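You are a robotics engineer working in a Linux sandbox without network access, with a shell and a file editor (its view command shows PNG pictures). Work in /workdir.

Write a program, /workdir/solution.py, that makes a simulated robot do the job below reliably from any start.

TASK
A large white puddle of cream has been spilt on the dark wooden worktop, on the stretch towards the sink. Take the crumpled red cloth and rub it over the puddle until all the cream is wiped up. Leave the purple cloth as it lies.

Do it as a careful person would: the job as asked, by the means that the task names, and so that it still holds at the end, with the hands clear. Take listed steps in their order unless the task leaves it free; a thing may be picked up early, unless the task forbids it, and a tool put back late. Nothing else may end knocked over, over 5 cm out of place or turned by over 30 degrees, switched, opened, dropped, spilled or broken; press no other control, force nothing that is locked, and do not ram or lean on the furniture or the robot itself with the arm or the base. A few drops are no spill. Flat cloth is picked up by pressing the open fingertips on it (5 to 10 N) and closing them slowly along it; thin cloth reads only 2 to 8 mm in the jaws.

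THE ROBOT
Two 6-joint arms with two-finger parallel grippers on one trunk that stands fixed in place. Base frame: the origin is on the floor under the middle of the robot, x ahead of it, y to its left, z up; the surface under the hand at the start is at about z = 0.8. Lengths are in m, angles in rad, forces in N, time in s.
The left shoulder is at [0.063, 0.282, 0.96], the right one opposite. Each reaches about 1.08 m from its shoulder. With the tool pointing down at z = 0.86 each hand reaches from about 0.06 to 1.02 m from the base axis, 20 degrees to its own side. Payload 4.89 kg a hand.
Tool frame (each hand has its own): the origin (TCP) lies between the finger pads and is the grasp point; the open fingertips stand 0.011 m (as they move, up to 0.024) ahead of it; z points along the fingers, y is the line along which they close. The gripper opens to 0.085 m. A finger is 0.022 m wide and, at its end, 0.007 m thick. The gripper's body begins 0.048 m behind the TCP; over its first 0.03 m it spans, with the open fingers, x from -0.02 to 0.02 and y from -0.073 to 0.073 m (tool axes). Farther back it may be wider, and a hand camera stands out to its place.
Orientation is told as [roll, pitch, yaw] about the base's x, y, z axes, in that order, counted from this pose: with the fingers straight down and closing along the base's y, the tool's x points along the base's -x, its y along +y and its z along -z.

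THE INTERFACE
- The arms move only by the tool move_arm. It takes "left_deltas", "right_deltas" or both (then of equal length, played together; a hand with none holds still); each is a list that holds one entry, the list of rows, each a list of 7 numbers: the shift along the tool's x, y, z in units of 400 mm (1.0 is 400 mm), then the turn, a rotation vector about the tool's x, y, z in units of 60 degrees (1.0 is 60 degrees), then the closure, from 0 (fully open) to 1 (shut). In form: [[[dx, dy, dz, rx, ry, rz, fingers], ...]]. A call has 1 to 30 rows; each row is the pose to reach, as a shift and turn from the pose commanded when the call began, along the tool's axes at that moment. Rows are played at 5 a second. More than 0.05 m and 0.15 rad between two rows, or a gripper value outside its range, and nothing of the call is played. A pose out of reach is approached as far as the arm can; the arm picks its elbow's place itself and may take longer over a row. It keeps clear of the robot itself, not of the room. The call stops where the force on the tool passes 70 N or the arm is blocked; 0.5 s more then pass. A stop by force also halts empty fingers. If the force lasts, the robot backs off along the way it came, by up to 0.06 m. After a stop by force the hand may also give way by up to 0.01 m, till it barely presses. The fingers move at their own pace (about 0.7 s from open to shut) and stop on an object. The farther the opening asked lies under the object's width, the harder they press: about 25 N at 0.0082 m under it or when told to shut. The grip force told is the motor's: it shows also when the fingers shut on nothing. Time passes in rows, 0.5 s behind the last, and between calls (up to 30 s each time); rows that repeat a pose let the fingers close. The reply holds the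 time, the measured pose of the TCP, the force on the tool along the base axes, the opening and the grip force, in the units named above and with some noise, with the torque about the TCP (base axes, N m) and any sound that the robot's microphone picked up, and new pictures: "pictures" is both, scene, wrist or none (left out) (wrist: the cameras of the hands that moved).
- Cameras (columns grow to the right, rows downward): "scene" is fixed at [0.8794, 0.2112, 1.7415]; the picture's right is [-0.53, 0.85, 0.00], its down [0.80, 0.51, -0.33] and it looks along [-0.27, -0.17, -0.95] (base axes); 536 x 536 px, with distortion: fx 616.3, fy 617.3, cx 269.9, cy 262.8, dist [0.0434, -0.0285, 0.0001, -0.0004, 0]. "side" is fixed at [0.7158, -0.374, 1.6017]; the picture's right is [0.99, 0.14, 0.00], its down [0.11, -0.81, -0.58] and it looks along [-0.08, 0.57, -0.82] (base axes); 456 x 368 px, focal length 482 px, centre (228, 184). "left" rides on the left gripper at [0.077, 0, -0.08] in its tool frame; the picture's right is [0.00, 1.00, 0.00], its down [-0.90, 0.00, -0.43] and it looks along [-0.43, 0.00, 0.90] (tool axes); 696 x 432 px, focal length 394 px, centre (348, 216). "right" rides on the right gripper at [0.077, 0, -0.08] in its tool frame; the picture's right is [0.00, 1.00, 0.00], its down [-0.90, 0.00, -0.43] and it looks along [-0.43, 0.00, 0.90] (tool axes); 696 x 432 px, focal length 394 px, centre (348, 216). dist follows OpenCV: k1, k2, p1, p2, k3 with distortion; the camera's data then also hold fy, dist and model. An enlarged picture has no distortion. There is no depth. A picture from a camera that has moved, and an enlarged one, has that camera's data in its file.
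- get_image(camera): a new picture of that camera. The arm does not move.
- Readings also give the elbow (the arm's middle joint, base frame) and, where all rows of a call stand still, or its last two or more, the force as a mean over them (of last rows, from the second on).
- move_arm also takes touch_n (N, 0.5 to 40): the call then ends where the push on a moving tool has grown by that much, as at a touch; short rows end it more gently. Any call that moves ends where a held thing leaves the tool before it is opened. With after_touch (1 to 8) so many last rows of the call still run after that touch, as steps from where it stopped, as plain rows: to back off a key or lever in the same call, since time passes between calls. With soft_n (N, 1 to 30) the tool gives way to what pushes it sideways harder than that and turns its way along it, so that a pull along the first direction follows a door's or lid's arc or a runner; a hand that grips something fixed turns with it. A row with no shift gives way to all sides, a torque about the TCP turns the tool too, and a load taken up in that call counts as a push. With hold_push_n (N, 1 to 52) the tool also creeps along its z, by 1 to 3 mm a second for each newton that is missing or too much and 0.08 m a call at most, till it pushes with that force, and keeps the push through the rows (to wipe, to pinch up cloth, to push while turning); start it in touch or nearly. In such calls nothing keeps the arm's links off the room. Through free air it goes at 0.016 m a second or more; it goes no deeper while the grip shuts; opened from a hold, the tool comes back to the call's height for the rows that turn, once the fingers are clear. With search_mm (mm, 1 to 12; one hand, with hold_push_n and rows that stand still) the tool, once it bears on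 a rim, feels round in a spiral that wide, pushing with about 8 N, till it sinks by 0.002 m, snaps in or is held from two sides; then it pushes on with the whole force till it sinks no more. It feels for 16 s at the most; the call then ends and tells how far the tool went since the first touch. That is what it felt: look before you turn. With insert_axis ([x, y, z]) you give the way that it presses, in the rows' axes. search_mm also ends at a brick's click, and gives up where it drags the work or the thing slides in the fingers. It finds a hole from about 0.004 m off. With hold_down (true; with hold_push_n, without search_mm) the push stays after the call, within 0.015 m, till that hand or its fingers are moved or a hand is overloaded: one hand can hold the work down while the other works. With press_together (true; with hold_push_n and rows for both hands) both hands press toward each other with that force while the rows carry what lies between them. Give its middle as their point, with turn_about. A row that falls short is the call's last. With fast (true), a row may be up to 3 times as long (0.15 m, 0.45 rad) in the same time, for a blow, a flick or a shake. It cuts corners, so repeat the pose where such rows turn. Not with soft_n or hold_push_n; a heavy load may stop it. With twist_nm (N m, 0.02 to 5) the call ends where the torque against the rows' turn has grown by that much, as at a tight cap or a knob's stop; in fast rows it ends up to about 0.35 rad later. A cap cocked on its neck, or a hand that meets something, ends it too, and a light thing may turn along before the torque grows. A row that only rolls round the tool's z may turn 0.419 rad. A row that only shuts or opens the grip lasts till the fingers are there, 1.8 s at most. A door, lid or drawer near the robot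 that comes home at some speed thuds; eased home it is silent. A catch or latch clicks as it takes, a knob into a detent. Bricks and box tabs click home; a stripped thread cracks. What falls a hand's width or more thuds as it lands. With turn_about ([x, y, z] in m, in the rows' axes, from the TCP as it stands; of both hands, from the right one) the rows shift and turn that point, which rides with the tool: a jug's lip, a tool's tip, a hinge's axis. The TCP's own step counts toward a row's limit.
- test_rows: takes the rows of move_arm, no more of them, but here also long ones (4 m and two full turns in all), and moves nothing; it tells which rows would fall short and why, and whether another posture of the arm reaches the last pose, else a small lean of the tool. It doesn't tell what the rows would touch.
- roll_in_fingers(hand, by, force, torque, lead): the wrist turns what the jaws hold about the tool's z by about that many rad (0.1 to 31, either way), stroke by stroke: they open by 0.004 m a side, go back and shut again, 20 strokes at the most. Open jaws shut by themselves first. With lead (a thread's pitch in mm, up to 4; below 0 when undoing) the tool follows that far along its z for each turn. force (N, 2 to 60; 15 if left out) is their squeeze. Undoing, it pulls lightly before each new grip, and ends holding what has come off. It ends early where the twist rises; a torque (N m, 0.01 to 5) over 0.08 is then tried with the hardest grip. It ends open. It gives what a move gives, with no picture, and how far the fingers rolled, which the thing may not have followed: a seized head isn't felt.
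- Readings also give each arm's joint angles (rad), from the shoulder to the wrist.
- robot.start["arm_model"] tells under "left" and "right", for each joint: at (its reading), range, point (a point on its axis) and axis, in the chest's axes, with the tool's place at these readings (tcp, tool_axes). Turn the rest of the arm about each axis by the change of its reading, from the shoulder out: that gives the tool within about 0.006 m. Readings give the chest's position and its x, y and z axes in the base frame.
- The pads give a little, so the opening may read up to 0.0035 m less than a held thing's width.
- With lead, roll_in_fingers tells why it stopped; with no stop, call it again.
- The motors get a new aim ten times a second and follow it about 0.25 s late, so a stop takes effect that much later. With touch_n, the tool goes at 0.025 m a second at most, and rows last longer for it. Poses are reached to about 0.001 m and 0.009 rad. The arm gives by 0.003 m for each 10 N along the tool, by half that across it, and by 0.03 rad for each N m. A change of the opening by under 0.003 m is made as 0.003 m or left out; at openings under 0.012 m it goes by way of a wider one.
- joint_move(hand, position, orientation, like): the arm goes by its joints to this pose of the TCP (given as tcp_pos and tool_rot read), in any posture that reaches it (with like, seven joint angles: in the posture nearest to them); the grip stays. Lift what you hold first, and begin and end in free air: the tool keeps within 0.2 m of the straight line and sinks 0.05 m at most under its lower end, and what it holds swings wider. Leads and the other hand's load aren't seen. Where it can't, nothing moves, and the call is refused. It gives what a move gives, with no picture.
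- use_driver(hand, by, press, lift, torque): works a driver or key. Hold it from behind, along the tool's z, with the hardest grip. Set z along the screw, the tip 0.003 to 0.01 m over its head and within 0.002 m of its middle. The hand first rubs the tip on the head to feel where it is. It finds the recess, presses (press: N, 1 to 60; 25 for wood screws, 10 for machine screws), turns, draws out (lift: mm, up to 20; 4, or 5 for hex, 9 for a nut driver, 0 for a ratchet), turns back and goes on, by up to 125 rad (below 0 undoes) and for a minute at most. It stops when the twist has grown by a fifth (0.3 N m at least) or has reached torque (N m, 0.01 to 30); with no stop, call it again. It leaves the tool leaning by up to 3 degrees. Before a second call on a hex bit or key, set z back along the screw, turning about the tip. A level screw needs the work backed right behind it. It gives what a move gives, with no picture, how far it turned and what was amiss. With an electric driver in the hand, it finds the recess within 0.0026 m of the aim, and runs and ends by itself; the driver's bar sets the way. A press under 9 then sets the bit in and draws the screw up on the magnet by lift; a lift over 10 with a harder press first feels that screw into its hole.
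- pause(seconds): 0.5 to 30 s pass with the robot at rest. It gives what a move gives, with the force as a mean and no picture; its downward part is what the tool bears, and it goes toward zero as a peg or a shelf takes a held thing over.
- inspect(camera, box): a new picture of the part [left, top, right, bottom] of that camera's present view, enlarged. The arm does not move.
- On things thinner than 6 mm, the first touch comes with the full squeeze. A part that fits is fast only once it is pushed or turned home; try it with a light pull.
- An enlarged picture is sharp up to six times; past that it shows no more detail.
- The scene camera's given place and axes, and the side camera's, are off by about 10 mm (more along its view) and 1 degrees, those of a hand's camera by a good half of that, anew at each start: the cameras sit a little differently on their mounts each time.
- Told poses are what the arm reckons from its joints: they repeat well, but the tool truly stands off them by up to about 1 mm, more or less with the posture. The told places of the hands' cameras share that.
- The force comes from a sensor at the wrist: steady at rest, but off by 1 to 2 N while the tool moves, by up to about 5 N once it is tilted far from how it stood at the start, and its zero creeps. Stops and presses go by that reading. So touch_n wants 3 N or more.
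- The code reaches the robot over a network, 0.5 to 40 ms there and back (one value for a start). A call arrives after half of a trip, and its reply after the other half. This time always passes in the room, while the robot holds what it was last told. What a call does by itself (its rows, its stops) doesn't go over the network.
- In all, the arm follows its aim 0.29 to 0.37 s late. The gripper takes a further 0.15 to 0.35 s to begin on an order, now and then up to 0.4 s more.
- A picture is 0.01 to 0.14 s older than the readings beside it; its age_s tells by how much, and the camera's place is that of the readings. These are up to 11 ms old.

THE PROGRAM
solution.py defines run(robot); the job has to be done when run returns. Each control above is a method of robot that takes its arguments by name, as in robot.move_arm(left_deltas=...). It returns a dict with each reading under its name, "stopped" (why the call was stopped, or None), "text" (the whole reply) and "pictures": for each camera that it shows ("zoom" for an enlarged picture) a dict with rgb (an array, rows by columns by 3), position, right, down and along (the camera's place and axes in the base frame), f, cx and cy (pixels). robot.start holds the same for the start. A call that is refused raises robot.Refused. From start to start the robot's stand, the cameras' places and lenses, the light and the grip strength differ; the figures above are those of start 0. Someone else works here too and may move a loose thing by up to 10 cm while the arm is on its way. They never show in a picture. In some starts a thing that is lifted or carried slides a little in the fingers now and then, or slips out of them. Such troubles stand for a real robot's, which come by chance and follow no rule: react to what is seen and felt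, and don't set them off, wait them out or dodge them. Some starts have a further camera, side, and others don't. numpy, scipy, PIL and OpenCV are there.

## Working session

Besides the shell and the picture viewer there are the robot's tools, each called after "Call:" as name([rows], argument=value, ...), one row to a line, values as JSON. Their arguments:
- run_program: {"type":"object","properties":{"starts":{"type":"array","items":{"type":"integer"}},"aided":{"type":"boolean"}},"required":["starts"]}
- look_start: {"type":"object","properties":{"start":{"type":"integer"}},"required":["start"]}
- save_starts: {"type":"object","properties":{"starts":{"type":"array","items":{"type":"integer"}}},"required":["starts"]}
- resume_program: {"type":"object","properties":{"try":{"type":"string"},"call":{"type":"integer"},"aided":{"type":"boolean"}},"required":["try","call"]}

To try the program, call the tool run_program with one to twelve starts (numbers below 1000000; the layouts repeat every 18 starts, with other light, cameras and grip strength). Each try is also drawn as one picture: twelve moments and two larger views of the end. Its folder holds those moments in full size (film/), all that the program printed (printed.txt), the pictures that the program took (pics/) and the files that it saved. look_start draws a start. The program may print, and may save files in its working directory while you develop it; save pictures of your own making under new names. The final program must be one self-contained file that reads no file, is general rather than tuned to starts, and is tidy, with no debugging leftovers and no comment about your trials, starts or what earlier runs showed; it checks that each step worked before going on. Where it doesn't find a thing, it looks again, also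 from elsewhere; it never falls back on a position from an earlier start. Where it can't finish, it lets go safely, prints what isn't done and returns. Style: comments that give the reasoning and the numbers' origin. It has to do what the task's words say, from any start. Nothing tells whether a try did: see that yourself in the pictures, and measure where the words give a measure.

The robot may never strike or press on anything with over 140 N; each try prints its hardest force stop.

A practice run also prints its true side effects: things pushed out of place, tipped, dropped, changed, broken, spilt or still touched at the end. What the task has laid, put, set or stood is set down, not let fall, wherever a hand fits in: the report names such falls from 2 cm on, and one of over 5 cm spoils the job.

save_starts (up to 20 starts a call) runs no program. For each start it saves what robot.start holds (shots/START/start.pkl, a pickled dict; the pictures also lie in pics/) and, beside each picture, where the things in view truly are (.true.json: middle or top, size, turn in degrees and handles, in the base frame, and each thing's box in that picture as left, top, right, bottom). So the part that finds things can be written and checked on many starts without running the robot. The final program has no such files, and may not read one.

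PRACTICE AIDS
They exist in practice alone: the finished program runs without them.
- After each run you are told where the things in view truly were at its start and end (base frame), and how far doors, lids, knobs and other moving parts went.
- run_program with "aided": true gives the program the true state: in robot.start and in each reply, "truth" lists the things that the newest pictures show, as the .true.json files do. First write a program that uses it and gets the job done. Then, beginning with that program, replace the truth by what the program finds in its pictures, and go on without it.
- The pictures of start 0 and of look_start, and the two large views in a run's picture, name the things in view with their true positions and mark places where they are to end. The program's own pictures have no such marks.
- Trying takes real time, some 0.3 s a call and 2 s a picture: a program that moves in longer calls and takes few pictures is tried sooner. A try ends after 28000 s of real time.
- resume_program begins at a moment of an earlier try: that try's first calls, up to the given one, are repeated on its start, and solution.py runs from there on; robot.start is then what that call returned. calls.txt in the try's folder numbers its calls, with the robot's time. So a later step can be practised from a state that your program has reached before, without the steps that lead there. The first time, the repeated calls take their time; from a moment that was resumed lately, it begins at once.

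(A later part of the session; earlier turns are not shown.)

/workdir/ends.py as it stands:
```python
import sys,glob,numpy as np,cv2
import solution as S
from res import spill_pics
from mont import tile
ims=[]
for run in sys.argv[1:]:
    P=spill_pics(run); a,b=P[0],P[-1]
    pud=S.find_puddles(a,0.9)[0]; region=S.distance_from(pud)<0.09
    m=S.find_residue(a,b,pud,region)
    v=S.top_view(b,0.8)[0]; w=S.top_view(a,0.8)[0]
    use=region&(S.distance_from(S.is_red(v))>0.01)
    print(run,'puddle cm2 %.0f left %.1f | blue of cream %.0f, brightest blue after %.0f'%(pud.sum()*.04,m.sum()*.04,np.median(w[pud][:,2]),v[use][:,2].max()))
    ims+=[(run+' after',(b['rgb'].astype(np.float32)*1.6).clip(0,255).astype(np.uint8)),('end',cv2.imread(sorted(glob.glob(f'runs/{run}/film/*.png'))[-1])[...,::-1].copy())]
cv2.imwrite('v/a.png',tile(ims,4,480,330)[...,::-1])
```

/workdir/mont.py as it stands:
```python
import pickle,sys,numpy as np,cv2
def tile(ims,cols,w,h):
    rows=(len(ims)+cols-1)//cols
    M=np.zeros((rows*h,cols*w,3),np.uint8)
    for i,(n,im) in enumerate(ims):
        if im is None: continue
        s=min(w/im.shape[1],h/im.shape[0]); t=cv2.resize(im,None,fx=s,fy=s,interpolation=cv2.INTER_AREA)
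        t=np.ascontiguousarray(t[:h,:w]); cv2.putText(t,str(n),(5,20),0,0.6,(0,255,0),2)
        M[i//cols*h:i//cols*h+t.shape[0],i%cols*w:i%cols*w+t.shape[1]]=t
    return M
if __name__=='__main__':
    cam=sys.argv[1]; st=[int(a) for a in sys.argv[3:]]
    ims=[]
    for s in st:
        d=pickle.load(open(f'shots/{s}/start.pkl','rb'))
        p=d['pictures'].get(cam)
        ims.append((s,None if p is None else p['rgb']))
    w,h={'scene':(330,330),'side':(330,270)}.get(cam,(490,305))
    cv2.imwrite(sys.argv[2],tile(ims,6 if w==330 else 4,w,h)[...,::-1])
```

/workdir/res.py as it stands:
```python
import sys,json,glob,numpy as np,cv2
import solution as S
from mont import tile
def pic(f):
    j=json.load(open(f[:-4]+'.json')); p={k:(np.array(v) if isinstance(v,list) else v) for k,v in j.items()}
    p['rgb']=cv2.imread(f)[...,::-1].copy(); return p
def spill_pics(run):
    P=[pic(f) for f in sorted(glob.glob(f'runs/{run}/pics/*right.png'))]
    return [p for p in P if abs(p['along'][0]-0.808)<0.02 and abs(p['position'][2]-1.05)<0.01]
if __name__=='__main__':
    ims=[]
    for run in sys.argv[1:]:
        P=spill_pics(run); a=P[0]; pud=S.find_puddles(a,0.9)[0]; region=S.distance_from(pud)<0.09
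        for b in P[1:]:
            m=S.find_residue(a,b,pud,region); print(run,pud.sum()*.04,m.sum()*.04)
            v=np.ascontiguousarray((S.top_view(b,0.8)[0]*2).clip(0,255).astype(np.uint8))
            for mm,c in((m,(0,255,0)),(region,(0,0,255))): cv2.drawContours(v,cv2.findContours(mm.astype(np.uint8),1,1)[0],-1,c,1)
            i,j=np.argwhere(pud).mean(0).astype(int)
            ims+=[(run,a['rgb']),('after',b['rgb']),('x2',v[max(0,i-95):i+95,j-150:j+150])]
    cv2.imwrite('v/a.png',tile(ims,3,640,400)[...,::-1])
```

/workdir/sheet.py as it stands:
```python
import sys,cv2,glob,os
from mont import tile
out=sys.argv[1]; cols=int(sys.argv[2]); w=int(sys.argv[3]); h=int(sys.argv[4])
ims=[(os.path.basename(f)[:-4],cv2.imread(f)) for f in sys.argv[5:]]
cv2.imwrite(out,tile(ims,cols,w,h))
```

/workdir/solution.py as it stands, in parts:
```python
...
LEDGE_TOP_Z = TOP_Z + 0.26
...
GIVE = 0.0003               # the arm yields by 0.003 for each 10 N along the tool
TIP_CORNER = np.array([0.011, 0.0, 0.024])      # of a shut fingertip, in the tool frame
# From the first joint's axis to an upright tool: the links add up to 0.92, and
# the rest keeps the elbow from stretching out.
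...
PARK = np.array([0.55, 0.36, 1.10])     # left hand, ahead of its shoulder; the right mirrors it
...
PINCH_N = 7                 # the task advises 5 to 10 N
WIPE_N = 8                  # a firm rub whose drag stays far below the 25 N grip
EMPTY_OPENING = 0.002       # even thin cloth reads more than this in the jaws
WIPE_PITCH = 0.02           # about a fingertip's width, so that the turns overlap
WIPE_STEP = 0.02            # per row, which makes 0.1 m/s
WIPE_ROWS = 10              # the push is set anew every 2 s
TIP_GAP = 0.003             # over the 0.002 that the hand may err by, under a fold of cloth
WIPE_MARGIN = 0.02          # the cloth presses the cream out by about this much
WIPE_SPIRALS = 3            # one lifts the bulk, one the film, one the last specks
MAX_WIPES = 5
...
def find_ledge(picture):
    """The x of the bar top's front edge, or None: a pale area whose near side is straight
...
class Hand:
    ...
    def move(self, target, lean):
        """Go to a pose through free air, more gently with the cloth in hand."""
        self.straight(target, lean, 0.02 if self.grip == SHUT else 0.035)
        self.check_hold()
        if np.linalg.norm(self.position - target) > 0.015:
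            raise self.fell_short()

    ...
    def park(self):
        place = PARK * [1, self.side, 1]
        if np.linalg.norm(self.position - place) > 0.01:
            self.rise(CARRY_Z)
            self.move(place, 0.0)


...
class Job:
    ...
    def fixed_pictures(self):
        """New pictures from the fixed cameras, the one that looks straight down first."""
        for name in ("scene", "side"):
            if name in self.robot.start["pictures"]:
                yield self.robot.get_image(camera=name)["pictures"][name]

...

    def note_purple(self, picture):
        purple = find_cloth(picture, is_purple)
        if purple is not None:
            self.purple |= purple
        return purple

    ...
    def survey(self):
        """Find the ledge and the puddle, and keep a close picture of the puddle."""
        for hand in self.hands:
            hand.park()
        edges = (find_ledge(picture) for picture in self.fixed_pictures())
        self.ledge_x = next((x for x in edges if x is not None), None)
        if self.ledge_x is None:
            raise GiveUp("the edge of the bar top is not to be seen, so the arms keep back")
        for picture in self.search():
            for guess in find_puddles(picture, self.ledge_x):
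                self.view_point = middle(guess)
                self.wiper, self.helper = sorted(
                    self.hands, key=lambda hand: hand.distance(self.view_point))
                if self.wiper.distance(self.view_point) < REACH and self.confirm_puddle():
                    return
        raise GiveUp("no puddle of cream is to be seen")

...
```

```bash
cd /workdir && python3 - <<'EOF'
s=open('sol_v3.py').read()
def rep(a,b):
    global s
    assert s.count(a)==1,a
    s=s.replace(a,b)
rep('''TIP_GAP = 0.003             # over the 0.002 that the hand may err by, under a fold of cloth
''','')
rep('''WIPE_N = 8                  # a firm rub whose drag stays far below the 25 N grip
''','''WIPE_N = 8                  # a firm rub whose drag stays far below the 25 N grip
TIP_GAP = 0.003             # more than the hand errs by (0.002), less than a fold of cloth
''')
rep('''TIP_CORNER = np.array([0.011, 0.0, 0.024])      # of a shut fingertip, in the tool frame
''','''TIP_CORNER = np.array([0.011, 0.0, 0.024])      # a shut finger's half width and its lead
''')
rep('''WIPE_MARGIN = 0.02          # the cloth presses the cream out by about this much
''','''WIPE_MARGIN = 0.02          # the cream may spread out by about this much
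''')
open('sol_v4.py','w').write(s)
EOF
cp sol_v4.py solution.py; python3 -c "import solution"; python3 -m pyflakes solution.py 2>&1 | head; awk 'length>100' solution.py; sed -n 14,62p solution.py; grep -n -A22 "def rub" solution.py; grep -niE "harness|debug|trial|open\(" solution.py
```

```text
python3.13: No module named pyflakes
from scipy.spatial.transform import Rotation

# --- The room ---------------------------------------------------------------
TOP_Z = 0.80                # the worktop, as the task gives it
CLOTH_Z = TOP_Z + 0.02      # half the height of a crumpled cloth
# A pale bar top overhangs the back of the worktop. Its heights are triangulated
# from the fixed cameras; where its edge runs is measured anew by find_ledge.
LEDGE_TOP_Z = TOP_Z + 0.26
LEDGE_UNDER_Z = TOP_Z + 0.21

# --- The robot --------------------------------------------------------------
FINGERS_DOWN = np.diag([-1.0, 1.0, -1.0])       # tool axes at zero roll, pitch and yaw
HAND_CAMERA = np.array([0.077, 0.0, -0.08])     # in the tool frame
ROW_SHIFT, ROW_TURN, MAX_ROWS = 0.4, np.pi / 3, 30      # units and length of a call
OPEN, SHUT = 0.0, 1.0
GIVE = 0.0003               # the arm yields by 0.003 for each 10 N along the tool
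TIP_CORNER = np.array([0.011, 0.0, 0.024])      # a shut finger's half width and its lead
# From the first joint's axis to an upright tool: the links add up to 0.92, and
# the rest keeps the elbow from stretching out.
REACH = 0.88
# The hand stands out 0.07 from its axis towards the ledge; 0.045 more covers
# the error of the fixed camera that finds the edge.
LEDGE_CLEARANCE = 0.115
MAX_LEAN = 0.55             # leaves the hand's camera 0.03 above the grasp point
PARK = np.array([0.55, 0.36, 1.10])     # left hand, ahead of its shoulder; the right mirrors it

# --- Handling the cloth -----------------------------------------------------
LOOK_BACK = 0.19            # from this far along its axis the hand sees a whole cloth
NEAR_Z = TOP_Z + 0.075      # above the highest fold; lower than this the hand feels its way
CARRY_Z = TOP_Z + 0.14      # the cloth hangs about 0.11 below the fingers
TOUCH_N = 4                 # clear of the 1 to 2 N that the sensor errs by in motion
PINCH_N = 7                 # the task advises 5 to 10 N
WIPE_N = 8                  # a firm rub whose drag stays far below the 25 N grip
TIP_GAP = 0.003             # more than the hand errs by (0.002), less than a fold of cloth
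EMPTY_OPENING = 0.002       # even thin cloth reads more than this in the jaws
WIPE_PITCH = 0.02           # about a fingertip's width, so that the turns overlap
WIPE_STEP = 0.02            # per row, which makes 0.1 m/s
WIPE_ROWS = 10              # the push is set anew every 2 s
WIPE_MARGIN = 0.02          # the cream may spread out by about this much
WIPE_SPIRALS = 3            # one lifts the bulk, one the film, one the last specks
MAX_WIPES = 5
MAX_SETBACKS = 8

# --- The map: all pictures are laid onto one level grid, x down and y across --
CELL = 0.002
GRID = np.stack(np.meshgrid(np.arange(0.45, 1.15, CELL), np.arange(-0.8, 0.8, CELL),
                            indexing="ij"), axis=-1)


325:    def rub(self, path):
326-        """Follow a level path while pushing the cloth on the worktop.
327-
328-        The push comes from aiming below the present height by what the arm gives. That aim
329-        keeps the fingertips off the wood: if no cloth lies under them, they would catch
330-        there and jam as soon as the hand moves away from its shoulder."""
331-        lowest = TOP_Z + TIP_GAP + np.abs(self.axes[2]) @ TIP_CORNER
332-        self.fingers([SHUT] * 5, hold_push_n=WIPE_N)    # packs the folds down first
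333-        for part in np.array_split(path, -(-len(path) // WIPE_ROWS)):
334-            aim = max(self.position[2] - GIVE * WIPE_N, lowest)
335-            # Rows count from the last aim, which lies below the hand by its present give.
336-            z = aim + GIVE * self.reading[self.name + "_ft_force"][2]
337-            count = len(part)
338-            self.play(np.column_stack([part, np.full(count, z)]), np.zeros((count, 3)),
339-                      np.full(count, SHUT))
340-            self.check_hold()
341-            if np.linalg.norm(self.position[:2] - part[-1]) > 0.015:
342-                raise self.fell_short()
343-
344-    def holds_cloth(self):
345-        return self.grip == SHUT and self.opening > EMPTY_OPENING
346-
347-    def check_hold(self):
```

Call:
run_program(starts=[4500,4501,4502,4503,4504,4505,4506,4507,4508,4509,4510,4511])

```text
start 4500: the program ran to its end; ended at 139 s after 75 calls; force stops 0; side effects: none; picture: runs/023_start4500/film.png
truly, at the start (base frame, m): red cleaning cloth middle [0.844, 0.259, 0.814], its own corners [[0.946, 0.286, 0.802], [0.865, 0.197, 0.805], [0.855, 0.196, 0.802], [0.941, 0.276, 0.802]], 29% lying open; purple cleaning cloth middle [0.743, 0.435, 0.815], its own corners [[0.83, 0.519, 0.81], [0.825, 0.367, 0.811], [0.824, 0.358, 0.802], [0.83, 0.518, 0.802]], 28% lying open
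truly, at the end (base frame, m): red cleaning cloth middle [0.694, 0.112, 0.822], its own corners [[0.749, 0.167, 0.802], [0.703, 0.085, 0.802], [0.674, 0.108, 0.823], [0.751, 0.128, 0.803]], 17% lying open; purple cleaning cloth middle [0.743, 0.435, 0.815], its own corners [[0.83, 0.519, 0.81], [0.829, 0.353, 0.803], [0.827, 0.345, 0.802], [0.83, 0.518, 0.802]], 28% lying open
The left hand holds the cloth, 13 mm thick.
The right hand holds the cloth, 14 mm thick.
Cream left to be seen: 0.0 cm2.
Done: the cream is wiped up and the red cloth lies on the worktop.

start 4501: the program ran to its end; ended at 126 s after 70 calls; force stops 0; side effects: none; picture: runs/023_start4501/film.png
truly, at the start (base frame, m): red cleaning cloth middle [0.794, 0.159, 0.814], its own corners [[0.896, 0.186, 0.802], [0.815, 0.097, 0.805], [0.805, 0.096, 0.802], [0.891, 0.176, 0.802]], 29% lying open; purple cleaning cloth middle [0.693, 0.335, 0.815], its own corners [[0.78, 0.419, 0.81], [0.775, 0.267, 0.811], [0.773, 0.258, 0.802], [0.78, 0.418, 0.802]], 28% lying open
truly, at the end (base frame, m): red cleaning cloth middle [0.744, 0.017, 0.825], its own corners [[0.772, 0.105, 0.802], [0.788, -0.025, 0.807], [0.787, -0.02, 0.802], [0.802, 0.051, 0.802]], 16% lying open; purple cleaning cloth middle [0.693, 0.335, 0.815], its own corners [[0.78, 0.419, 0.81], [0.775, 0.267, 0.811], [0.773, 0.258, 0.802], [0.78, 0.418, 0.802]], 28% lying open
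The left hand holds the cloth, 13 mm thick.
The right hand holds the cloth, 18 mm thick.
Cream left to be seen: 0.0 cm2.
Done: the cream is wiped up and the red cloth lies on the worktop.

start 4502: the program ran to its end; ended at 126 s after 69 calls; force stops 0; side effects: none; picture: runs/023_start4502/film.png
truly, at the start (base frame, m): red cleaning cloth middle [0.844, 0.209, 0.814], its own corners [[0.946, 0.236, 0.802], [0.865, 0.147, 0.805], [0.855, 0.146, 0.802], [0.941, 0.226, 0.802]], 29% lying open; purple cleaning cloth middle [0.743, 0.385, 0.815], its own corners [[0.83, 0.469, 0.81], [0.825, 0.317, 0.811], [0.824, 0.308, 0.802], [0.83, 0.468, 0.802]], 28% lying open
truly, at the end (base frame, m): red cleaning cloth middle [0.7, 0.073, 0.822], its own corners [[0.728, 0.118, 0.802], [0.737, 0.033, 0.802], [0.722, 0.062, 0.802], [0.738, 0.103, 0.803]], 15% lying open; purple cleaning cloth middle [0.743, 0.385, 0.815], its own corners [[0.83, 0.469, 0.81], [0.829, 0.302, 0.802], [0.827, 0.295, 0.802], [0.83, 0.468, 0.802]], 28% lying open
The left hand holds the cloth, 13 mm thick.
The right hand holds the cloth, 18 mm thick.
Cream left to be seen: 0.0 cm2.
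Done: the cream is wiped up and the red cloth lies on the worktop.

start 4503: the program ran to its end; ended at 132 s after 74 calls; force stops 0; side effects: none; picture: runs/023_start4503/film.png
truly, at the start (base frame, m): red cleaning cloth middle [0.844, 0.259, 0.814], its own corners [[0.946, 0.286, 0.802], [0.865, 0.197, 0.805], [0.855, 0.196, 0.802], [0.941, 0.276, 0.802]], 29% lying open; purple cleaning cloth middle [0.743, 0.435, 0.815], its own corners [[0.83, 0.519, 0.81], [0.825, 0.367, 0.811], [0.824, 0.358, 0.802], [0.83, 0.518, 0.802]], 28% lying open
truly, at the end (base frame, m): red cleaning cloth middle [0.7, 0.113, 0.823], its own corners [[0.735, 0.156, 0.802], [0.707, 0.07, 0.802], [0.719, 0.084, 0.802], [0.747, 0.138, 0.801]], 15% lying open; purple cleaning cloth middle [0.743, 0.435, 0.815], its own corners [[0.83, 0.519, 0.81], [0.829, 0.349, 0.802], [0.827, 0.341, 0.802], [0.83, 0.518, 0.802]], 28% lying open
The left hand holds the cloth, 12 mm thick.
The right hand holds the cloth, 16 mm thick.
Cream left to be seen: 0.0 cm2.
Done: the cream is wiped up and the red cloth lies on the worktop.

start 4504: the program ran to its end; ended at 135 s after 72 calls; force stops 0; side effects: none; picture: runs/023_start4504/film.png
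truly, at the start (base frame, m): red cleaning cloth middle [0.794, 0.159, 0.814], its own corners [[0.896, 0.187, 0.802], [0.815, 0.097, 0.805], [0.805, 0.096, 0.802], [0.891, 0.176, 0.802]], 29% lying open; purple cleaning cloth middle [0.693, 0.335, 0.815], its own corners [[0.78, 0.419, 0.81], [0.775, 0.267, 0.811], [0.773, 0.258, 0.802], [0.78, 0.418, 0.802]], 28% lying open
truly, at the end (base frame, m): red cleaning cloth middle [0.641, 0.02, 0.829], its own corners [[0.666, 0.058, 0.802], [0.654, 0.011, 0.802], [0.651, 0.001, 0.806], [0.683, 0.031, 0.803]], 14% lying open; purple cleaning cloth middle [0.693, 0.335, 0.815], its own corners [[0.78, 0.419, 0.81], [0.778, 0.25, 0.802], [0.777, 0.242, 0.802], [0.78, 0.418, 0.802]], 28% lying open
truly, parts that move: crockery cupboard left door turns from 0 (shut) to 95 (open) degrees: 0 at the start, 0 to 0 on the way, 0 at the end
The left hand holds the cloth, 12 mm thick.
The right hand holds the cloth, 16 mm thick.
Cream left to be seen: 0.0 cm2.
Done: the cream is wiped up and the red cloth lies on the worktop.

start 4505: the program ran to its end; ended at 131 s after 72 calls; force stops 0; side effects: none; picture: runs/023_start4505/film.png
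truly, at the start (base frame, m): red cleaning cloth middle [0.844, 0.209, 0.814], its own corners [[0.946, 0.236, 0.802], [0.865, 0.147, 0.805], [0.855, 0.146, 0.802], [0.941, 0.226, 0.802]], 29% lying open; purple cleaning cloth middle [0.743, 0.385, 0.815], its own corners [[0.83, 0.469, 0.81], [0.825, 0.317, 0.811], [0.824, 0.308, 0.802], [0.83, 0.468, 0.802]], 28% lying open
truly, at the end (base frame, m): red cleaning cloth middle [0.686, 0.072, 0.822], its own corners [[0.698, 0.115, 0.802], [0.729, 0.037, 0.802], [0.712, 0.059, 0.802], [0.755, 0.069, 0.802]], 16% lying open; purple cleaning cloth middle [0.743, 0.385, 0.815], its own corners [[0.83, 0.469, 0.81], [0.829, 0.299, 0.802], [0.827, 0.292, 0.802], [0.83, 0.468, 0.802]], 28% lying open
The left hand holds the cloth, 13 mm thick.
The right hand holds the cloth, 13 mm thick.
Cream left to be seen: 0.0 cm2.
Done: the cream is wiped up and the red cloth lies on the worktop.

start 4506: the program ran to its end; ended at 129 s after 70 calls; force stops 0; side effects: none; picture: runs/023_start4506/film.png
truly, at the start (base frame, m): red cleaning cloth middle [0.844, 0.259, 0.814], its own corners [[0.946, 0.286, 0.802], [0.865, 0.197, 0.805], [0.855, 0.196, 0.802], [0.941, 0.276, 0.802]], 29% lying open; purple cleaning cloth middle [0.743, 0.435, 0.815], its own corners [[0.83, 0.519, 0.81], [0.825, 0.367, 0.811], [0.824, 0.358, 0.802], [0.83, 0.518, 0.802]], 28% lying open
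truly, at the end (base frame, m): red cleaning cloth middle [0.687, 0.114, 0.826], its own corners [[0.731, 0.172, 0.802], [0.697, 0.089, 0.802], [0.706, 0.106, 0.807], [0.744, 0.144, 0.802]], 15% lying open; purple cleaning cloth middle [0.743, 0.435, 0.815], its own corners [[0.83, 0.519, 0.81], [0.829, 0.351, 0.802], [0.827, 0.343, 0.802], [0.83, 0.518, 0.802]], 28% lying open
The left hand holds the cloth, 13 mm thick.
The right hand holds the cloth, 17 mm thick.
Cream left to be seen: 0.0 cm2.
Done: the cream is wiped up and the red cloth lies on the worktop.

start 4507: the program ran to its end; ended at 131 s after 70 calls; force stops 0; side effects: none; picture: runs/023_start4507/film.png
truly, at the start (base frame, m): red cleaning cloth middle [0.794, 0.159, 0.814], its own corners [[0.896, 0.186, 0.802], [0.815, 0.097, 0.805], [0.805, 0.096, 0.802], [0.891, 0.176, 0.802]], 29% lying open; purple cleaning cloth middle [0.693, 0.335, 0.815], its own corners [[0.78, 0.419, 0.81], [0.775, 0.267, 0.811], [0.773, 0.258, 0.802], [0.78, 0.418, 0.802]], 28% lying open
truly, at the end (base frame, m): red cleaning cloth middle [0.742, 0.014, 0.83], its own corners [[0.721, 0.038, 0.802], [0.741, -0.038, 0.807], [0.785, -0.021, 0.802], [0.788, 0.007, 0.802]], 14% lying open; purple cleaning cloth middle [0.693, 0.335, 0.815], its own corners [[0.78, 0.419, 0.81], [0.776, 0.266, 0.811], [0.774, 0.256, 0.802], [0.78, 0.418, 0.802]], 28% lying open
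The left hand holds the cloth, 14 mm thick.
The right hand holds the cloth, 16 mm thick.
Cream left to be seen: 0.0 cm2.
Done: the cream is wiped up and the red cloth lies on the worktop.

start 4508: the program ran to its end; ended at 136 s after 72 calls; force stops 0; side effects: none; picture: runs/023_start4508/film.png
truly, at the start (base frame, m): red cleaning cloth middle [0.844, 0.209, 0.814], its own corners [[0.946, 0.236, 0.802], [0.865, 0.147, 0.805], [0.855, 0.146, 0.802], [0.941, 0.226, 0.802]], 29% lying open; purple cleaning cloth middle [0.743, 0.385, 0.815], its own corners [[0.83, 0.469, 0.81], [0.825, 0.317, 0.811], [0.824, 0.308, 0.802], [0.83, 0.468, 0.802]], 28% lying open
truly, at the end (base frame, m): red cleaning cloth middle [0.698, 0.068, 0.826], its own corners [[0.736, 0.107, 0.802], [0.72, 0.038, 0.802], [0.68, 0.046, 0.802], [0.749, 0.064, 0.802]], 16% lying open; purple cleaning cloth middle [0.743, 0.385, 0.815], its own corners [[0.83, 0.469, 0.81], [0.829, 0.303, 0.803], [0.827, 0.294, 0.802], [0.83, 0.468, 0.802]], 28% lying open
The left hand holds the cloth, 12 mm thick.
The right hand holds the cloth, 17 mm thick.
Cream left to be seen: 0.0 cm2.
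Done: the cream is wiped up and the red cloth lies on the worktop.

start 4509: the program ran to its end; ended at 131 s after 74 calls; force stops 0; side effects: none; picture: runs/023_start4509/film.png
truly, at the start (base frame, m): red cleaning cloth middle [0.844, 0.259, 0.814], its own corners [[0.946, 0.286, 0.802], [0.865, 0.197, 0.805], [0.855, 0.196, 0.802], [0.941, 0.276, 0.802]], 29% lying open; purple cleaning cloth middle [0.743, 0.435, 0.815], its own corners [[0.83, 0.519, 0.81], [0.825, 0.367, 0.811], [0.824, 0.358, 0.802], [0.83, 0.518, 0.802]], 28% lying open
truly, at the end (base frame, m): red cleaning cloth middle [0.691, 0.11, 0.826], its own corners [[0.725, 0.172, 0.802], [0.704, 0.088, 0.801], [0.678, 0.123, 0.802], [0.742, 0.106, 0.801]], 15% lying open; purple cleaning cloth middle [0.743, 0.435, 0.815], its own corners [[0.83, 0.519, 0.81], [0.829, 0.35, 0.802], [0.827, 0.343, 0.802], [0.83, 0.518, 0.802]], 28% lying open
truly, parts that move: crockery cupboard left door turns from 0 (shut) to 95 (open) degrees: 0 at the start, 0 to 0 on the way, 0 at the end
The left hand holds the cloth, 10 mm thick.
The right hand holds the cloth, 13 mm thick.
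Cream left to be seen: 0.0 cm2.
Done: the cream is wiped up and the red cloth lies on the worktop.

start 4510: the program ran to its end; ended at 128 s after 72 calls; force stops 0; side effects: none; picture: runs/023_start4510/film.png
truly, at the start (base frame, m): red cleaning cloth middle [0.794, 0.159, 0.814], its own corners [[0.896, 0.186, 0.802], [0.815, 0.097, 0.805], [0.805, 0.096, 0.802], [0.891, 0.176, 0.802]], 29% lying open; purple cleaning cloth middle [0.693, 0.335, 0.815], its own corners [[0.78, 0.419, 0.81], [0.775, 0.267, 0.811], [0.773, 0.258, 0.802], [0.78, 0.418, 0.802]], 28% lying open
truly, at the end (base frame, m): red cleaning cloth middle [0.638, 0.017, 0.823], its own corners [[0.663, 0.079, 0.802], [0.652, -0.018, 0.802], [0.631, 0.003, 0.811], [0.689, 0.021, 0.804]], 16% lying open; purple cleaning cloth middle [0.693, 0.335, 0.815], its own corners [[0.78, 0.419, 0.81], [0.778, 0.249, 0.802], [0.777, 0.242, 0.802], [0.78, 0.418, 0.802]], 28% lying open
The left hand holds the cloth, 11 mm thick.
The right hand holds the cloth, 12 mm thick.
Cream left to be seen: 0.0 cm2.
Done: the cream is wiped up and the red cloth lies on the worktop.

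start 4511: the program ran to its end; ended at 135 s after 75 calls; force stops 0; side effects: none; picture: runs/023_start4511/film.png
truly, at the start (base frame, m): red cleaning cloth middle [0.844, 0.209, 0.814], its own corners [[0.946, 0.237, 0.802], [0.865, 0.147, 0.805], [0.855, 0.146, 0.802], [0.941, 0.226, 0.802]], 29% lying open; purple cleaning cloth middle [0.743, 0.385, 0.815], its own corners [[0.83, 0.469, 0.81], [0.825, 0.317, 0.811], [0.823, 0.308, 0.802], [0.83, 0.468, 0.802]], 28% lying open
truly, at the end (base frame, m): red cleaning cloth middle [0.708, 0.069, 0.823], its own corners [[0.762, 0.113, 0.802], [0.696, 0.042, 0.802], [0.692, 0.044, 0.803], [0.74, 0.127, 0.802]], 17% lying open; purple cleaning cloth middle [0.743, 0.385, 0.815], its own corners [[0.83, 0.469, 0.81], [0.829, 0.301, 0.803], [0.827, 0.294, 0.802], [0.83, 0.468, 0.802]], 28% lying open
The left hand holds the cloth, 11 mm thick.
The right hand holds the cloth, 12 mm thick.
Cream left to be seen: 0.0 cm2.
Done: the cream is wiped up and the red cloth lies on the worktop.
```

```bash
cd /workdir; python3 ends.py $(ls runs | grep -E '^023')
```

```text
023_start4500 puddle cm2 93 left 0.0 | blue of cream 253, brightest blue after 62
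023_start4501 puddle cm2 88 left 0.0 | blue of cream 214, brightest blue after 59
023_start4502 puddle cm2 80 left 0.0 | blue of cream 216, brightest blue after 49
023_start4503 puddle cm2 86 left 0.0 | blue of cream 224, brightest blue after 78
023_start4504 puddle cm2 89 left 0.0 | blue of cream 219, brightest blue after 71
023_start4505 puddle cm2 87 left 0.0 | blue of cream 211, brightest blue after 44
023_start4506 puddle cm2 85 left 0.0 | blue of cream 246, brightest blue after 73
023_start4507 puddle cm2 88 left 0.0 | blue of cream 224, brightest blue after 69
023_start4508 puddle cm2 88 left 0.0 | blue of cream 228, brightest blue after 78
023_start4509 puddle cm2 84 left 0.0 | blue of cream 157, brightest blue after 46
023_start4510 puddle cm2 86 left 0.0 | blue of cream 200, brightest blue after 51
023_start4511 puddle cm2 91 left 0.0 | blue of cream 233, brightest blue after 86
```

View /workdir/v/a.png

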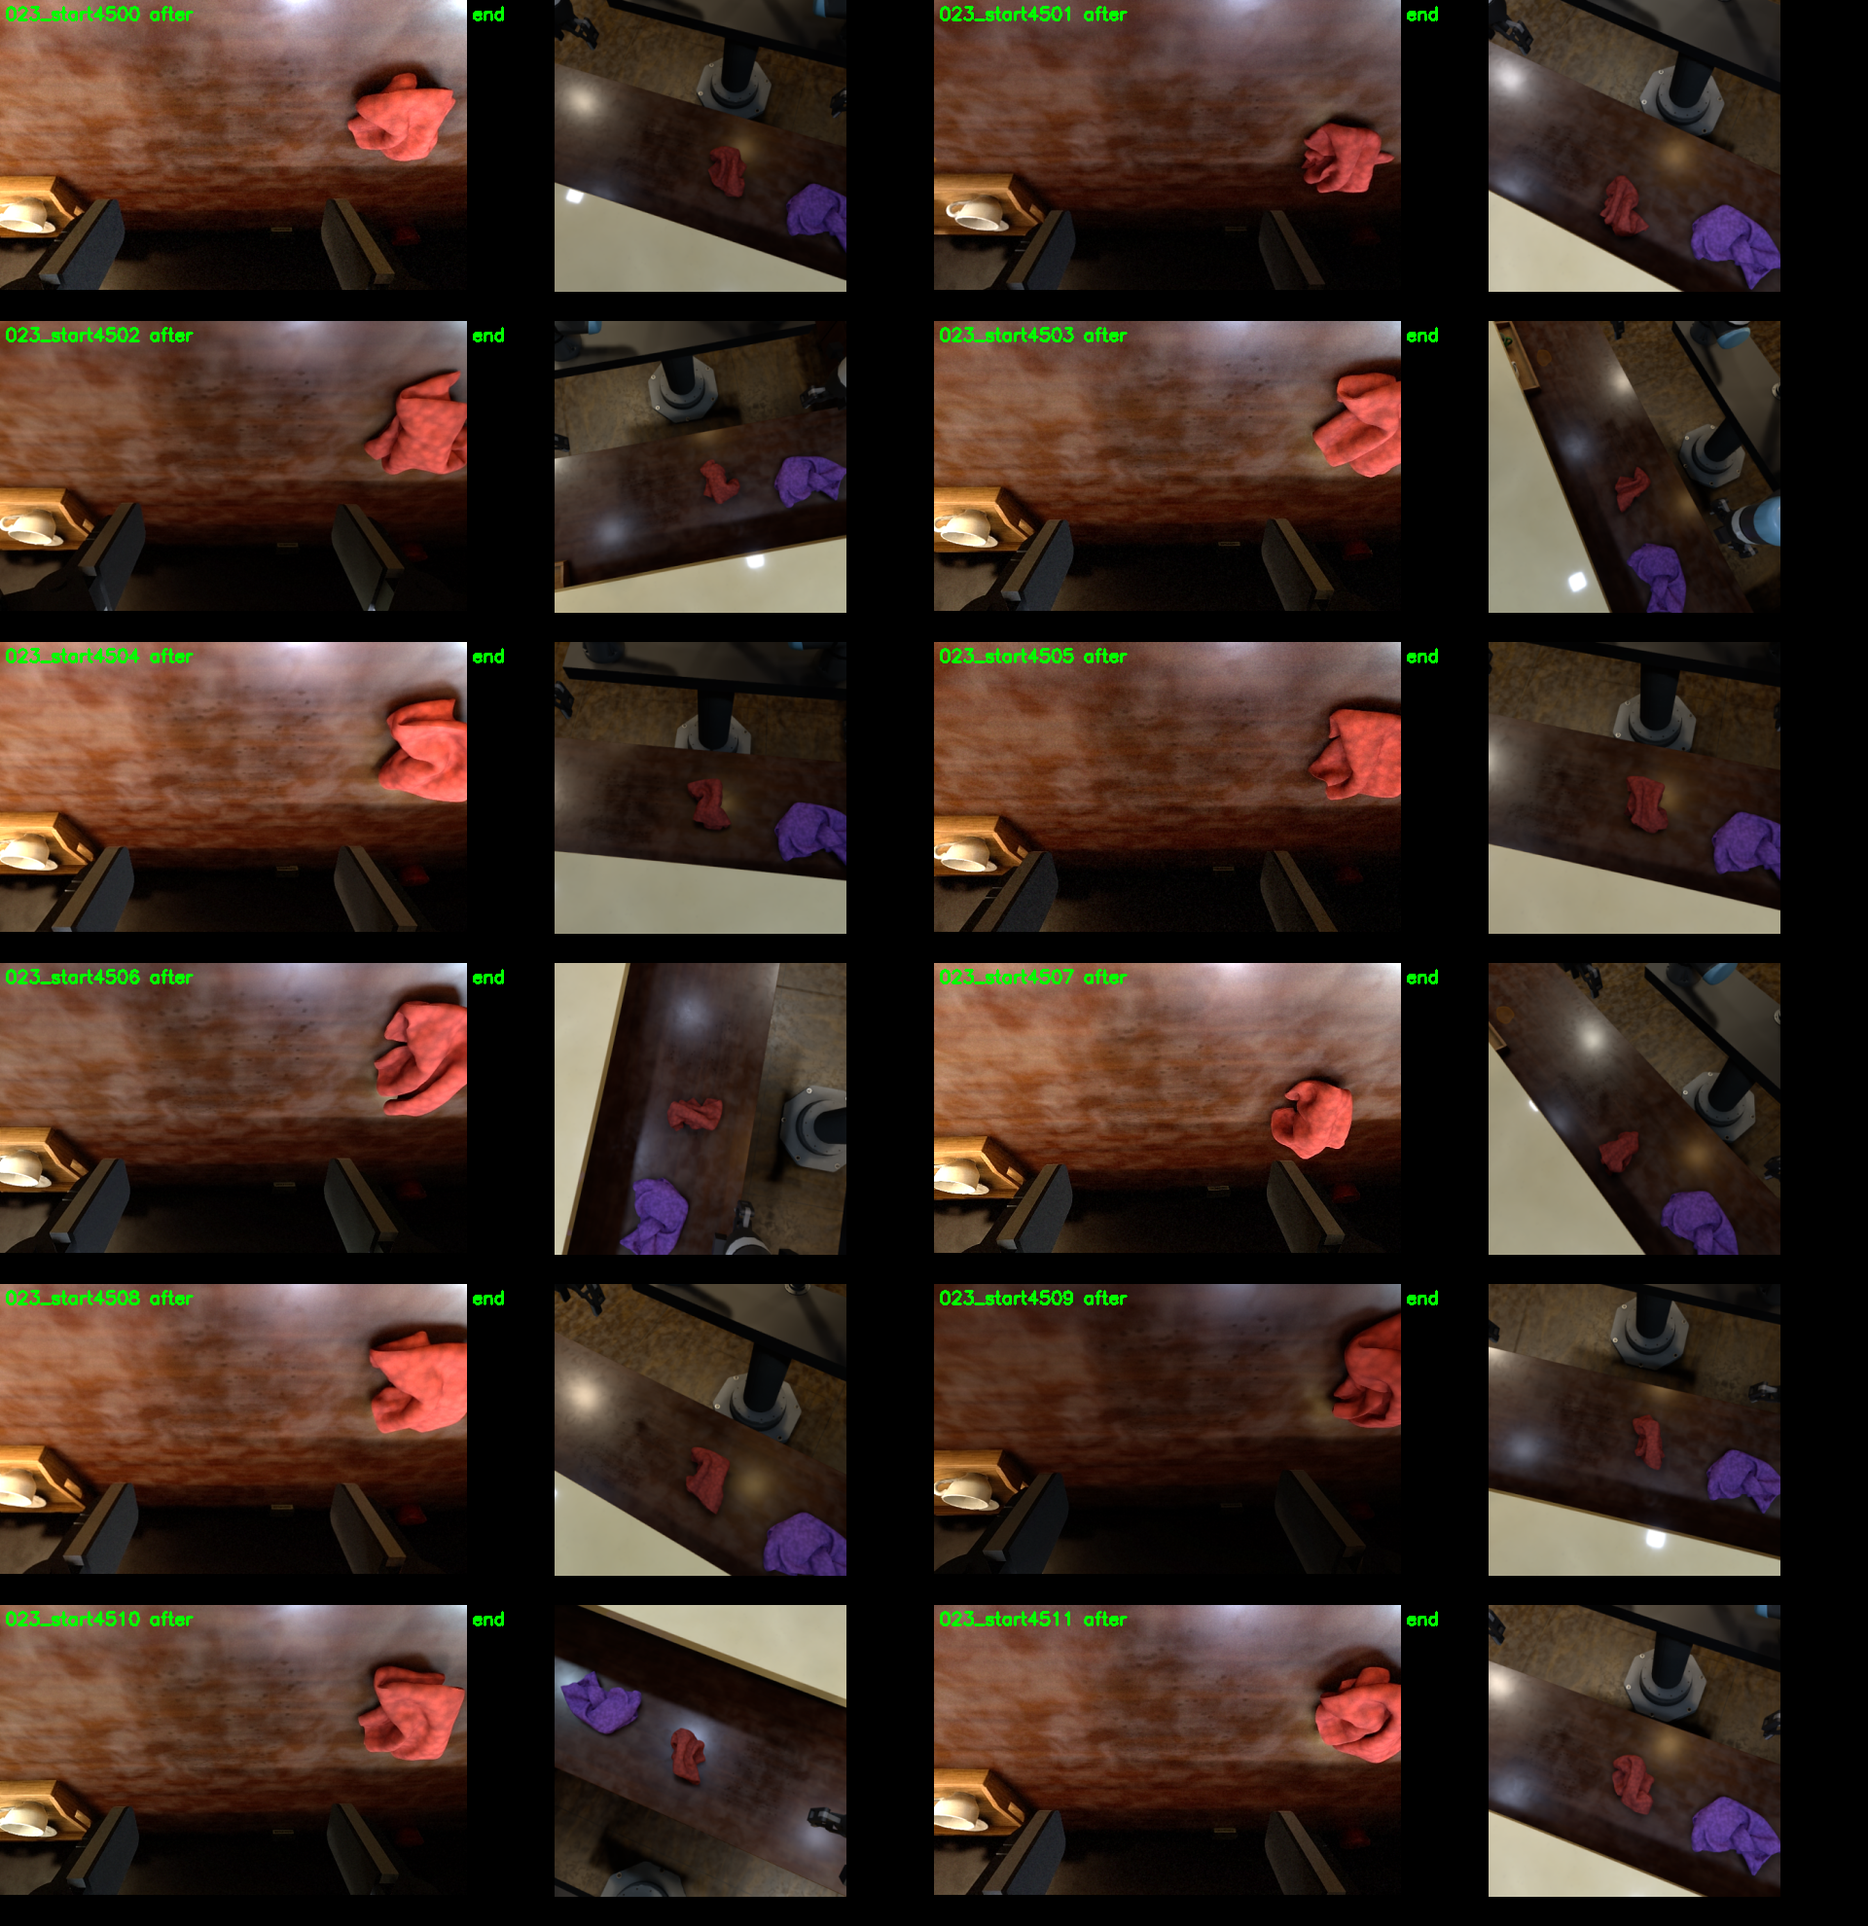

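```bash
cd /workdir && python3 - <<'EOF'
s=open('sol_v4.py').read()
def rep(a,b):
    global s
    assert s.count(a)==1,a
    s=s.replace(a,b)
rep('''    def note_purple(self, picture):''','''    def overviews(self):
        """Pictures that look down on the bar top: from the fixed cameras, then from each
        hand, raised and leaned so that the edge falls near the middle of its picture."""
        yield from self.fixed_pictures()
        for hand in self.hands:
            hand.move([PARK[0], PARK[1] * hand.side, LEDGE_TOP_Z + 0.3], 0.45)
            picture = hand.picture()
            hand.park()
            yield picture

    def note_purple(self, picture):''')
rep('''        edges = (find_ledge(picture) for picture in self.fixed_pictures())''','''        edges = (find_ledge(picture) for picture in self.overviews())''')
open('sol_v5.py','w').write(s)
EOF
cat > t6.py <<'EOF'


def run(robot):
    job = Job(robot)
    red = [t["centre"] for t in robot.start["truth"] if "red" in t["name"]][0]
    for hand in job.hands: hand.park()
    print([None if (x := find_ledge(p)) is None else round(x - red[0] - 0.058, 3) for p in job.overviews()])
EOF
cat sol_v5.py t6.py > solution.py; python3 -c "import solution"
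```

```text
(no output)
```

Call:
run_program(starts=[4500,4501,4502,4503,4504,4505,4509,4510], aided=true)

```text
start 4500: the program ran to its end; ended at 13 s after 10 calls; force stops 0; side effects: none; picture: runs/024_start4500/film.png
truly, at the start (base frame, m): red cleaning cloth middle [0.844, 0.259, 0.814], its own corners [[0.946, 0.286, 0.802], [0.865, 0.197, 0.805], [0.855, 0.196, 0.802], [0.941, 0.276, 0.802]], 29% lying open; purple cleaning cloth middle [0.743, 0.435, 0.815], its own corners [[0.83, 0.519, 0.81], [0.825, 0.367, 0.811], [0.824, 0.358, 0.802], [0.83, 0.518, 0.802]], 28% lying open
truly, at the end (base frame, m): red cleaning cloth middle [0.844, 0.259, 0.814], its own corners [[0.946, 0.286, 0.802], [0.865, 0.197, 0.805], [0.855, 0.196, 0.802], [0.941, 0.276, 0.802]], 29% lying open; purple cleaning cloth middle [0.743, 0.435, 0.815], its own corners [[0.83, 0.519, 0.81], [0.825, 0.367, 0.811], [0.824, 0.358, 0.802], [0.83, 0.518, 0.802]], 28% lying open
[-0.006, 0.004, 0.01, -0.02]

start 4501: the program ran to its end; ended at 11 s after 10 calls; force stops 0; side effects: none; picture: runs/024_start4501/film.png
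truly, at the start (base frame, m): red cleaning cloth middle [0.794, 0.159, 0.814], its own corners [[0.896, 0.186, 0.802], [0.815, 0.097, 0.805], [0.805, 0.096, 0.802], [0.891, 0.176, 0.802]], 29% lying open; purple cleaning cloth middle [0.693, 0.335, 0.815], its own corners [[0.78, 0.419, 0.81], [0.775, 0.267, 0.811], [0.773, 0.258, 0.802], [0.78, 0.418, 0.802]], 28% lying open
truly, at the end (base frame, m): red cleaning cloth middle [0.794, 0.159, 0.814], its own corners [[0.896, 0.186, 0.802], [0.815, 0.097, 0.805], [0.805, 0.096, 0.802], [0.891, 0.176, 0.802]], 29% lying open; purple cleaning cloth middle [0.693, 0.335, 0.815], its own corners [[0.78, 0.419, 0.81], [0.775, 0.267, 0.811], [0.773, 0.258, 0.802], [0.78, 0.418, 0.802]], 28% lying open
[0.008, -0.008, 0.012, -0.014]

start 4502: the program ran to its end; ended at 12 s after 10 calls; force stops 0; side effects: none; picture: runs/024_start4502/film.png
truly, at the start (base frame, m): red cleaning cloth middle [0.844, 0.209, 0.814], its own corners [[0.946, 0.236, 0.802], [0.865, 0.147, 0.805], [0.855, 0.146, 0.802], [0.941, 0.226, 0.802]], 29% lying open; purple cleaning cloth middle [0.743, 0.385, 0.815], its own corners [[0.83, 0.469, 0.81], [0.825, 0.317, 0.811], [0.824, 0.308, 0.802], [0.83, 0.468, 0.802]], 28% lying open
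truly, at the end (base frame, m): red cleaning cloth middle [0.844, 0.209, 0.814], its own corners [[0.946, 0.236, 0.802], [0.865, 0.147, 0.805], [0.855, 0.146, 0.802], [0.941, 0.226, 0.802]], 29% lying open; purple cleaning cloth middle [0.743, 0.385, 0.815], its own corners [[0.83, 0.469, 0.81], [0.825, 0.317, 0.811], [0.824, 0.308, 0.802], [0.83, 0.468, 0.802]], 28% lying open
[0.0, -0.004, 0.006, -0.04]

start 4503: the program ran to its end; ended at 12 s after 10 calls; force stops 0; side effects: none; picture: runs/024_start4503/film.png
truly, at the start (base frame, m): red cleaning cloth middle [0.844, 0.259, 0.814], its own corners [[0.946, 0.286, 0.802], [0.865, 0.197, 0.805], [0.855, 0.196, 0.802], [0.941, 0.276, 0.802]], 29% lying open; purple cleaning cloth middle [0.743, 0.435, 0.815], its own corners [[0.83, 0.519, 0.81], [0.825, 0.367, 0.811], [0.824, 0.358, 0.802], [0.83, 0.518, 0.802]], 28% lying open
truly, at the end (base frame, m): red cleaning cloth middle [0.844, 0.259, 0.814], its own corners [[0.946, 0.286, 0.802], [0.865, 0.197, 0.805], [0.855, 0.196, 0.802], [0.941, 0.276, 0.802]], 29% lying open; purple cleaning cloth middle [0.743, 0.435, 0.815], its own corners [[0.83, 0.519, 0.81], [0.825, 0.367, 0.811], [0.824, 0.358, 0.802], [0.83, 0.518, 0.802]], 28% lying open
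[0.012, -0.01, -0.004, -0.032]

start 4504: the program ran to its end; ended at 13 s after 10 calls; force stops 0; side effects: none; picture: runs/024_start4504/film.png
truly, at the start (base frame, m): red cleaning cloth middle [0.794, 0.159, 0.814], its own corners [[0.896, 0.187, 0.802], [0.815, 0.097, 0.805], [0.805, 0.096, 0.802], [0.891, 0.176, 0.802]], 29% lying open; purple cleaning cloth middle [0.693, 0.335, 0.815], its own corners [[0.78, 0.419, 0.81], [0.775, 0.267, 0.811], [0.773, 0.258, 0.802], [0.78, 0.418, 0.802]], 28% lying open
truly, at the end (base frame, m): red cleaning cloth middle [0.794, 0.159, 0.814], its own corners [[0.896, 0.187, 0.802], [0.815, 0.097, 0.805], [0.805, 0.096, 0.802], [0.891, 0.176, 0.802]], 29% lying open; purple cleaning cloth middle [0.693, 0.335, 0.815], its own corners [[0.78, 0.419, 0.81], [0.775, 0.267, 0.811], [0.773, 0.258, 0.802], [0.78, 0.418, 0.802]], 28% lying open
[-0.002, -0.036, 0.02, -0.022]

start 4505: the program ran to its end; ended at 13 s after 10 calls; force stops 0; side effects: none; picture: runs/024_start4505/film.png
truly, at the start (base frame, m): red cleaning cloth middle [0.844, 0.209, 0.814], its own corners [[0.946, 0.236, 0.802], [0.865, 0.147, 0.805], [0.855, 0.146, 0.802], [0.941, 0.226, 0.802]], 29% lying open; purple cleaning cloth middle [0.743, 0.385, 0.815], its own corners [[0.83, 0.469, 0.81], [0.825, 0.317, 0.811], [0.824, 0.308, 0.802], [0.83, 0.468, 0.802]], 28% lying open
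truly, at the end (base frame, m): red cleaning cloth middle [0.844, 0.209, 0.814], its own corners [[0.946, 0.236, 0.802], [0.865, 0.147, 0.805], [0.855, 0.146, 0.802], [0.941, 0.226, 0.802]], 29% lying open; purple cleaning cloth middle [0.743, 0.385, 0.815], its own corners [[0.83, 0.469, 0.81], [0.825, 0.317, 0.811], [0.824, 0.308, 0.802], [0.83, 0.468, 0.802]], 28% lying open
[-0.006, -0.002, 0.028, -0.026]

start 4509: the program ran to its end; ended at 12 s after 10 calls; force stops 0; side effects: none; picture: runs/024_start4509/film.png
truly, at the start (base frame, m): red cleaning cloth middle [0.844, 0.259, 0.814], its own corners [[0.946, 0.286, 0.802], [0.865, 0.197, 0.805], [0.855, 0.196, 0.802], [0.941, 0.276, 0.802]], 29% lying open; purple cleaning cloth middle [0.743, 0.435, 0.815], its own corners [[0.83, 0.519, 0.81], [0.825, 0.367, 0.811], [0.824, 0.358, 0.802], [0.83, 0.518, 0.802]], 28% lying open
truly, at the end (base frame, m): red cleaning cloth middle [0.844, 0.259, 0.814], its own corners [[0.946, 0.286, 0.802], [0.865, 0.197, 0.805], [0.855, 0.196, 0.802], [0.941, 0.276, 0.802]], 29% lying open; purple cleaning cloth middle [0.743, 0.435, 0.815], its own corners [[0.83, 0.519, 0.81], [0.825, 0.367, 0.811], [0.824, 0.358, 0.802], [0.83, 0.518, 0.802]], 28% lying open
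[0.008, 0.004, 0.022, -0.012]

start 4510: the program ran to its end; ended at 12 s after 10 calls; force stops 0; side effects: none; picture: runs/024_start4510/film.png
truly, at the start (base frame, m): red cleaning cloth middle [0.794, 0.159, 0.814], its own corners [[0.896, 0.186, 0.802], [0.815, 0.097, 0.805], [0.805, 0.096, 0.802], [0.891, 0.176, 0.802]], 29% lying open; purple cleaning cloth middle [0.693, 0.335, 0.815], its own corners [[0.78, 0.419, 0.81], [0.775, 0.267, 0.811], [0.773, 0.258, 0.802], [0.78, 0.418, 0.802]], 28% lying open
truly, at the end (base frame, m): red cleaning cloth middle [0.794, 0.159, 0.814], its own corners [[0.896, 0.186, 0.802], [0.815, 0.097, 0.805], [0.805, 0.096, 0.802], [0.891, 0.176, 0.802]], 29% lying open; purple cleaning cloth middle [0.693, 0.335, 0.815], its own corners [[0.78, 0.419, 0.81], [0.775, 0.267, 0.811], [0.773, 0.258, 0.802], [0.78, 0.418, 0.802]], 28% lying open
[-0.008, 0.006, -0.006, -0.014]
```

```bash
cd /workdir && cp sol_v4.py solution.py; F=""; for s in 4500 4501 4509 4510; do P=runs/024_start$s/pics; F="$F $(ls $P/*left.png | tail -1) $(ls $P/*right.png | tail -1)"; done; python3 sheet.py v/b.png 4 480 310 $F
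```

```text
(no output)
```

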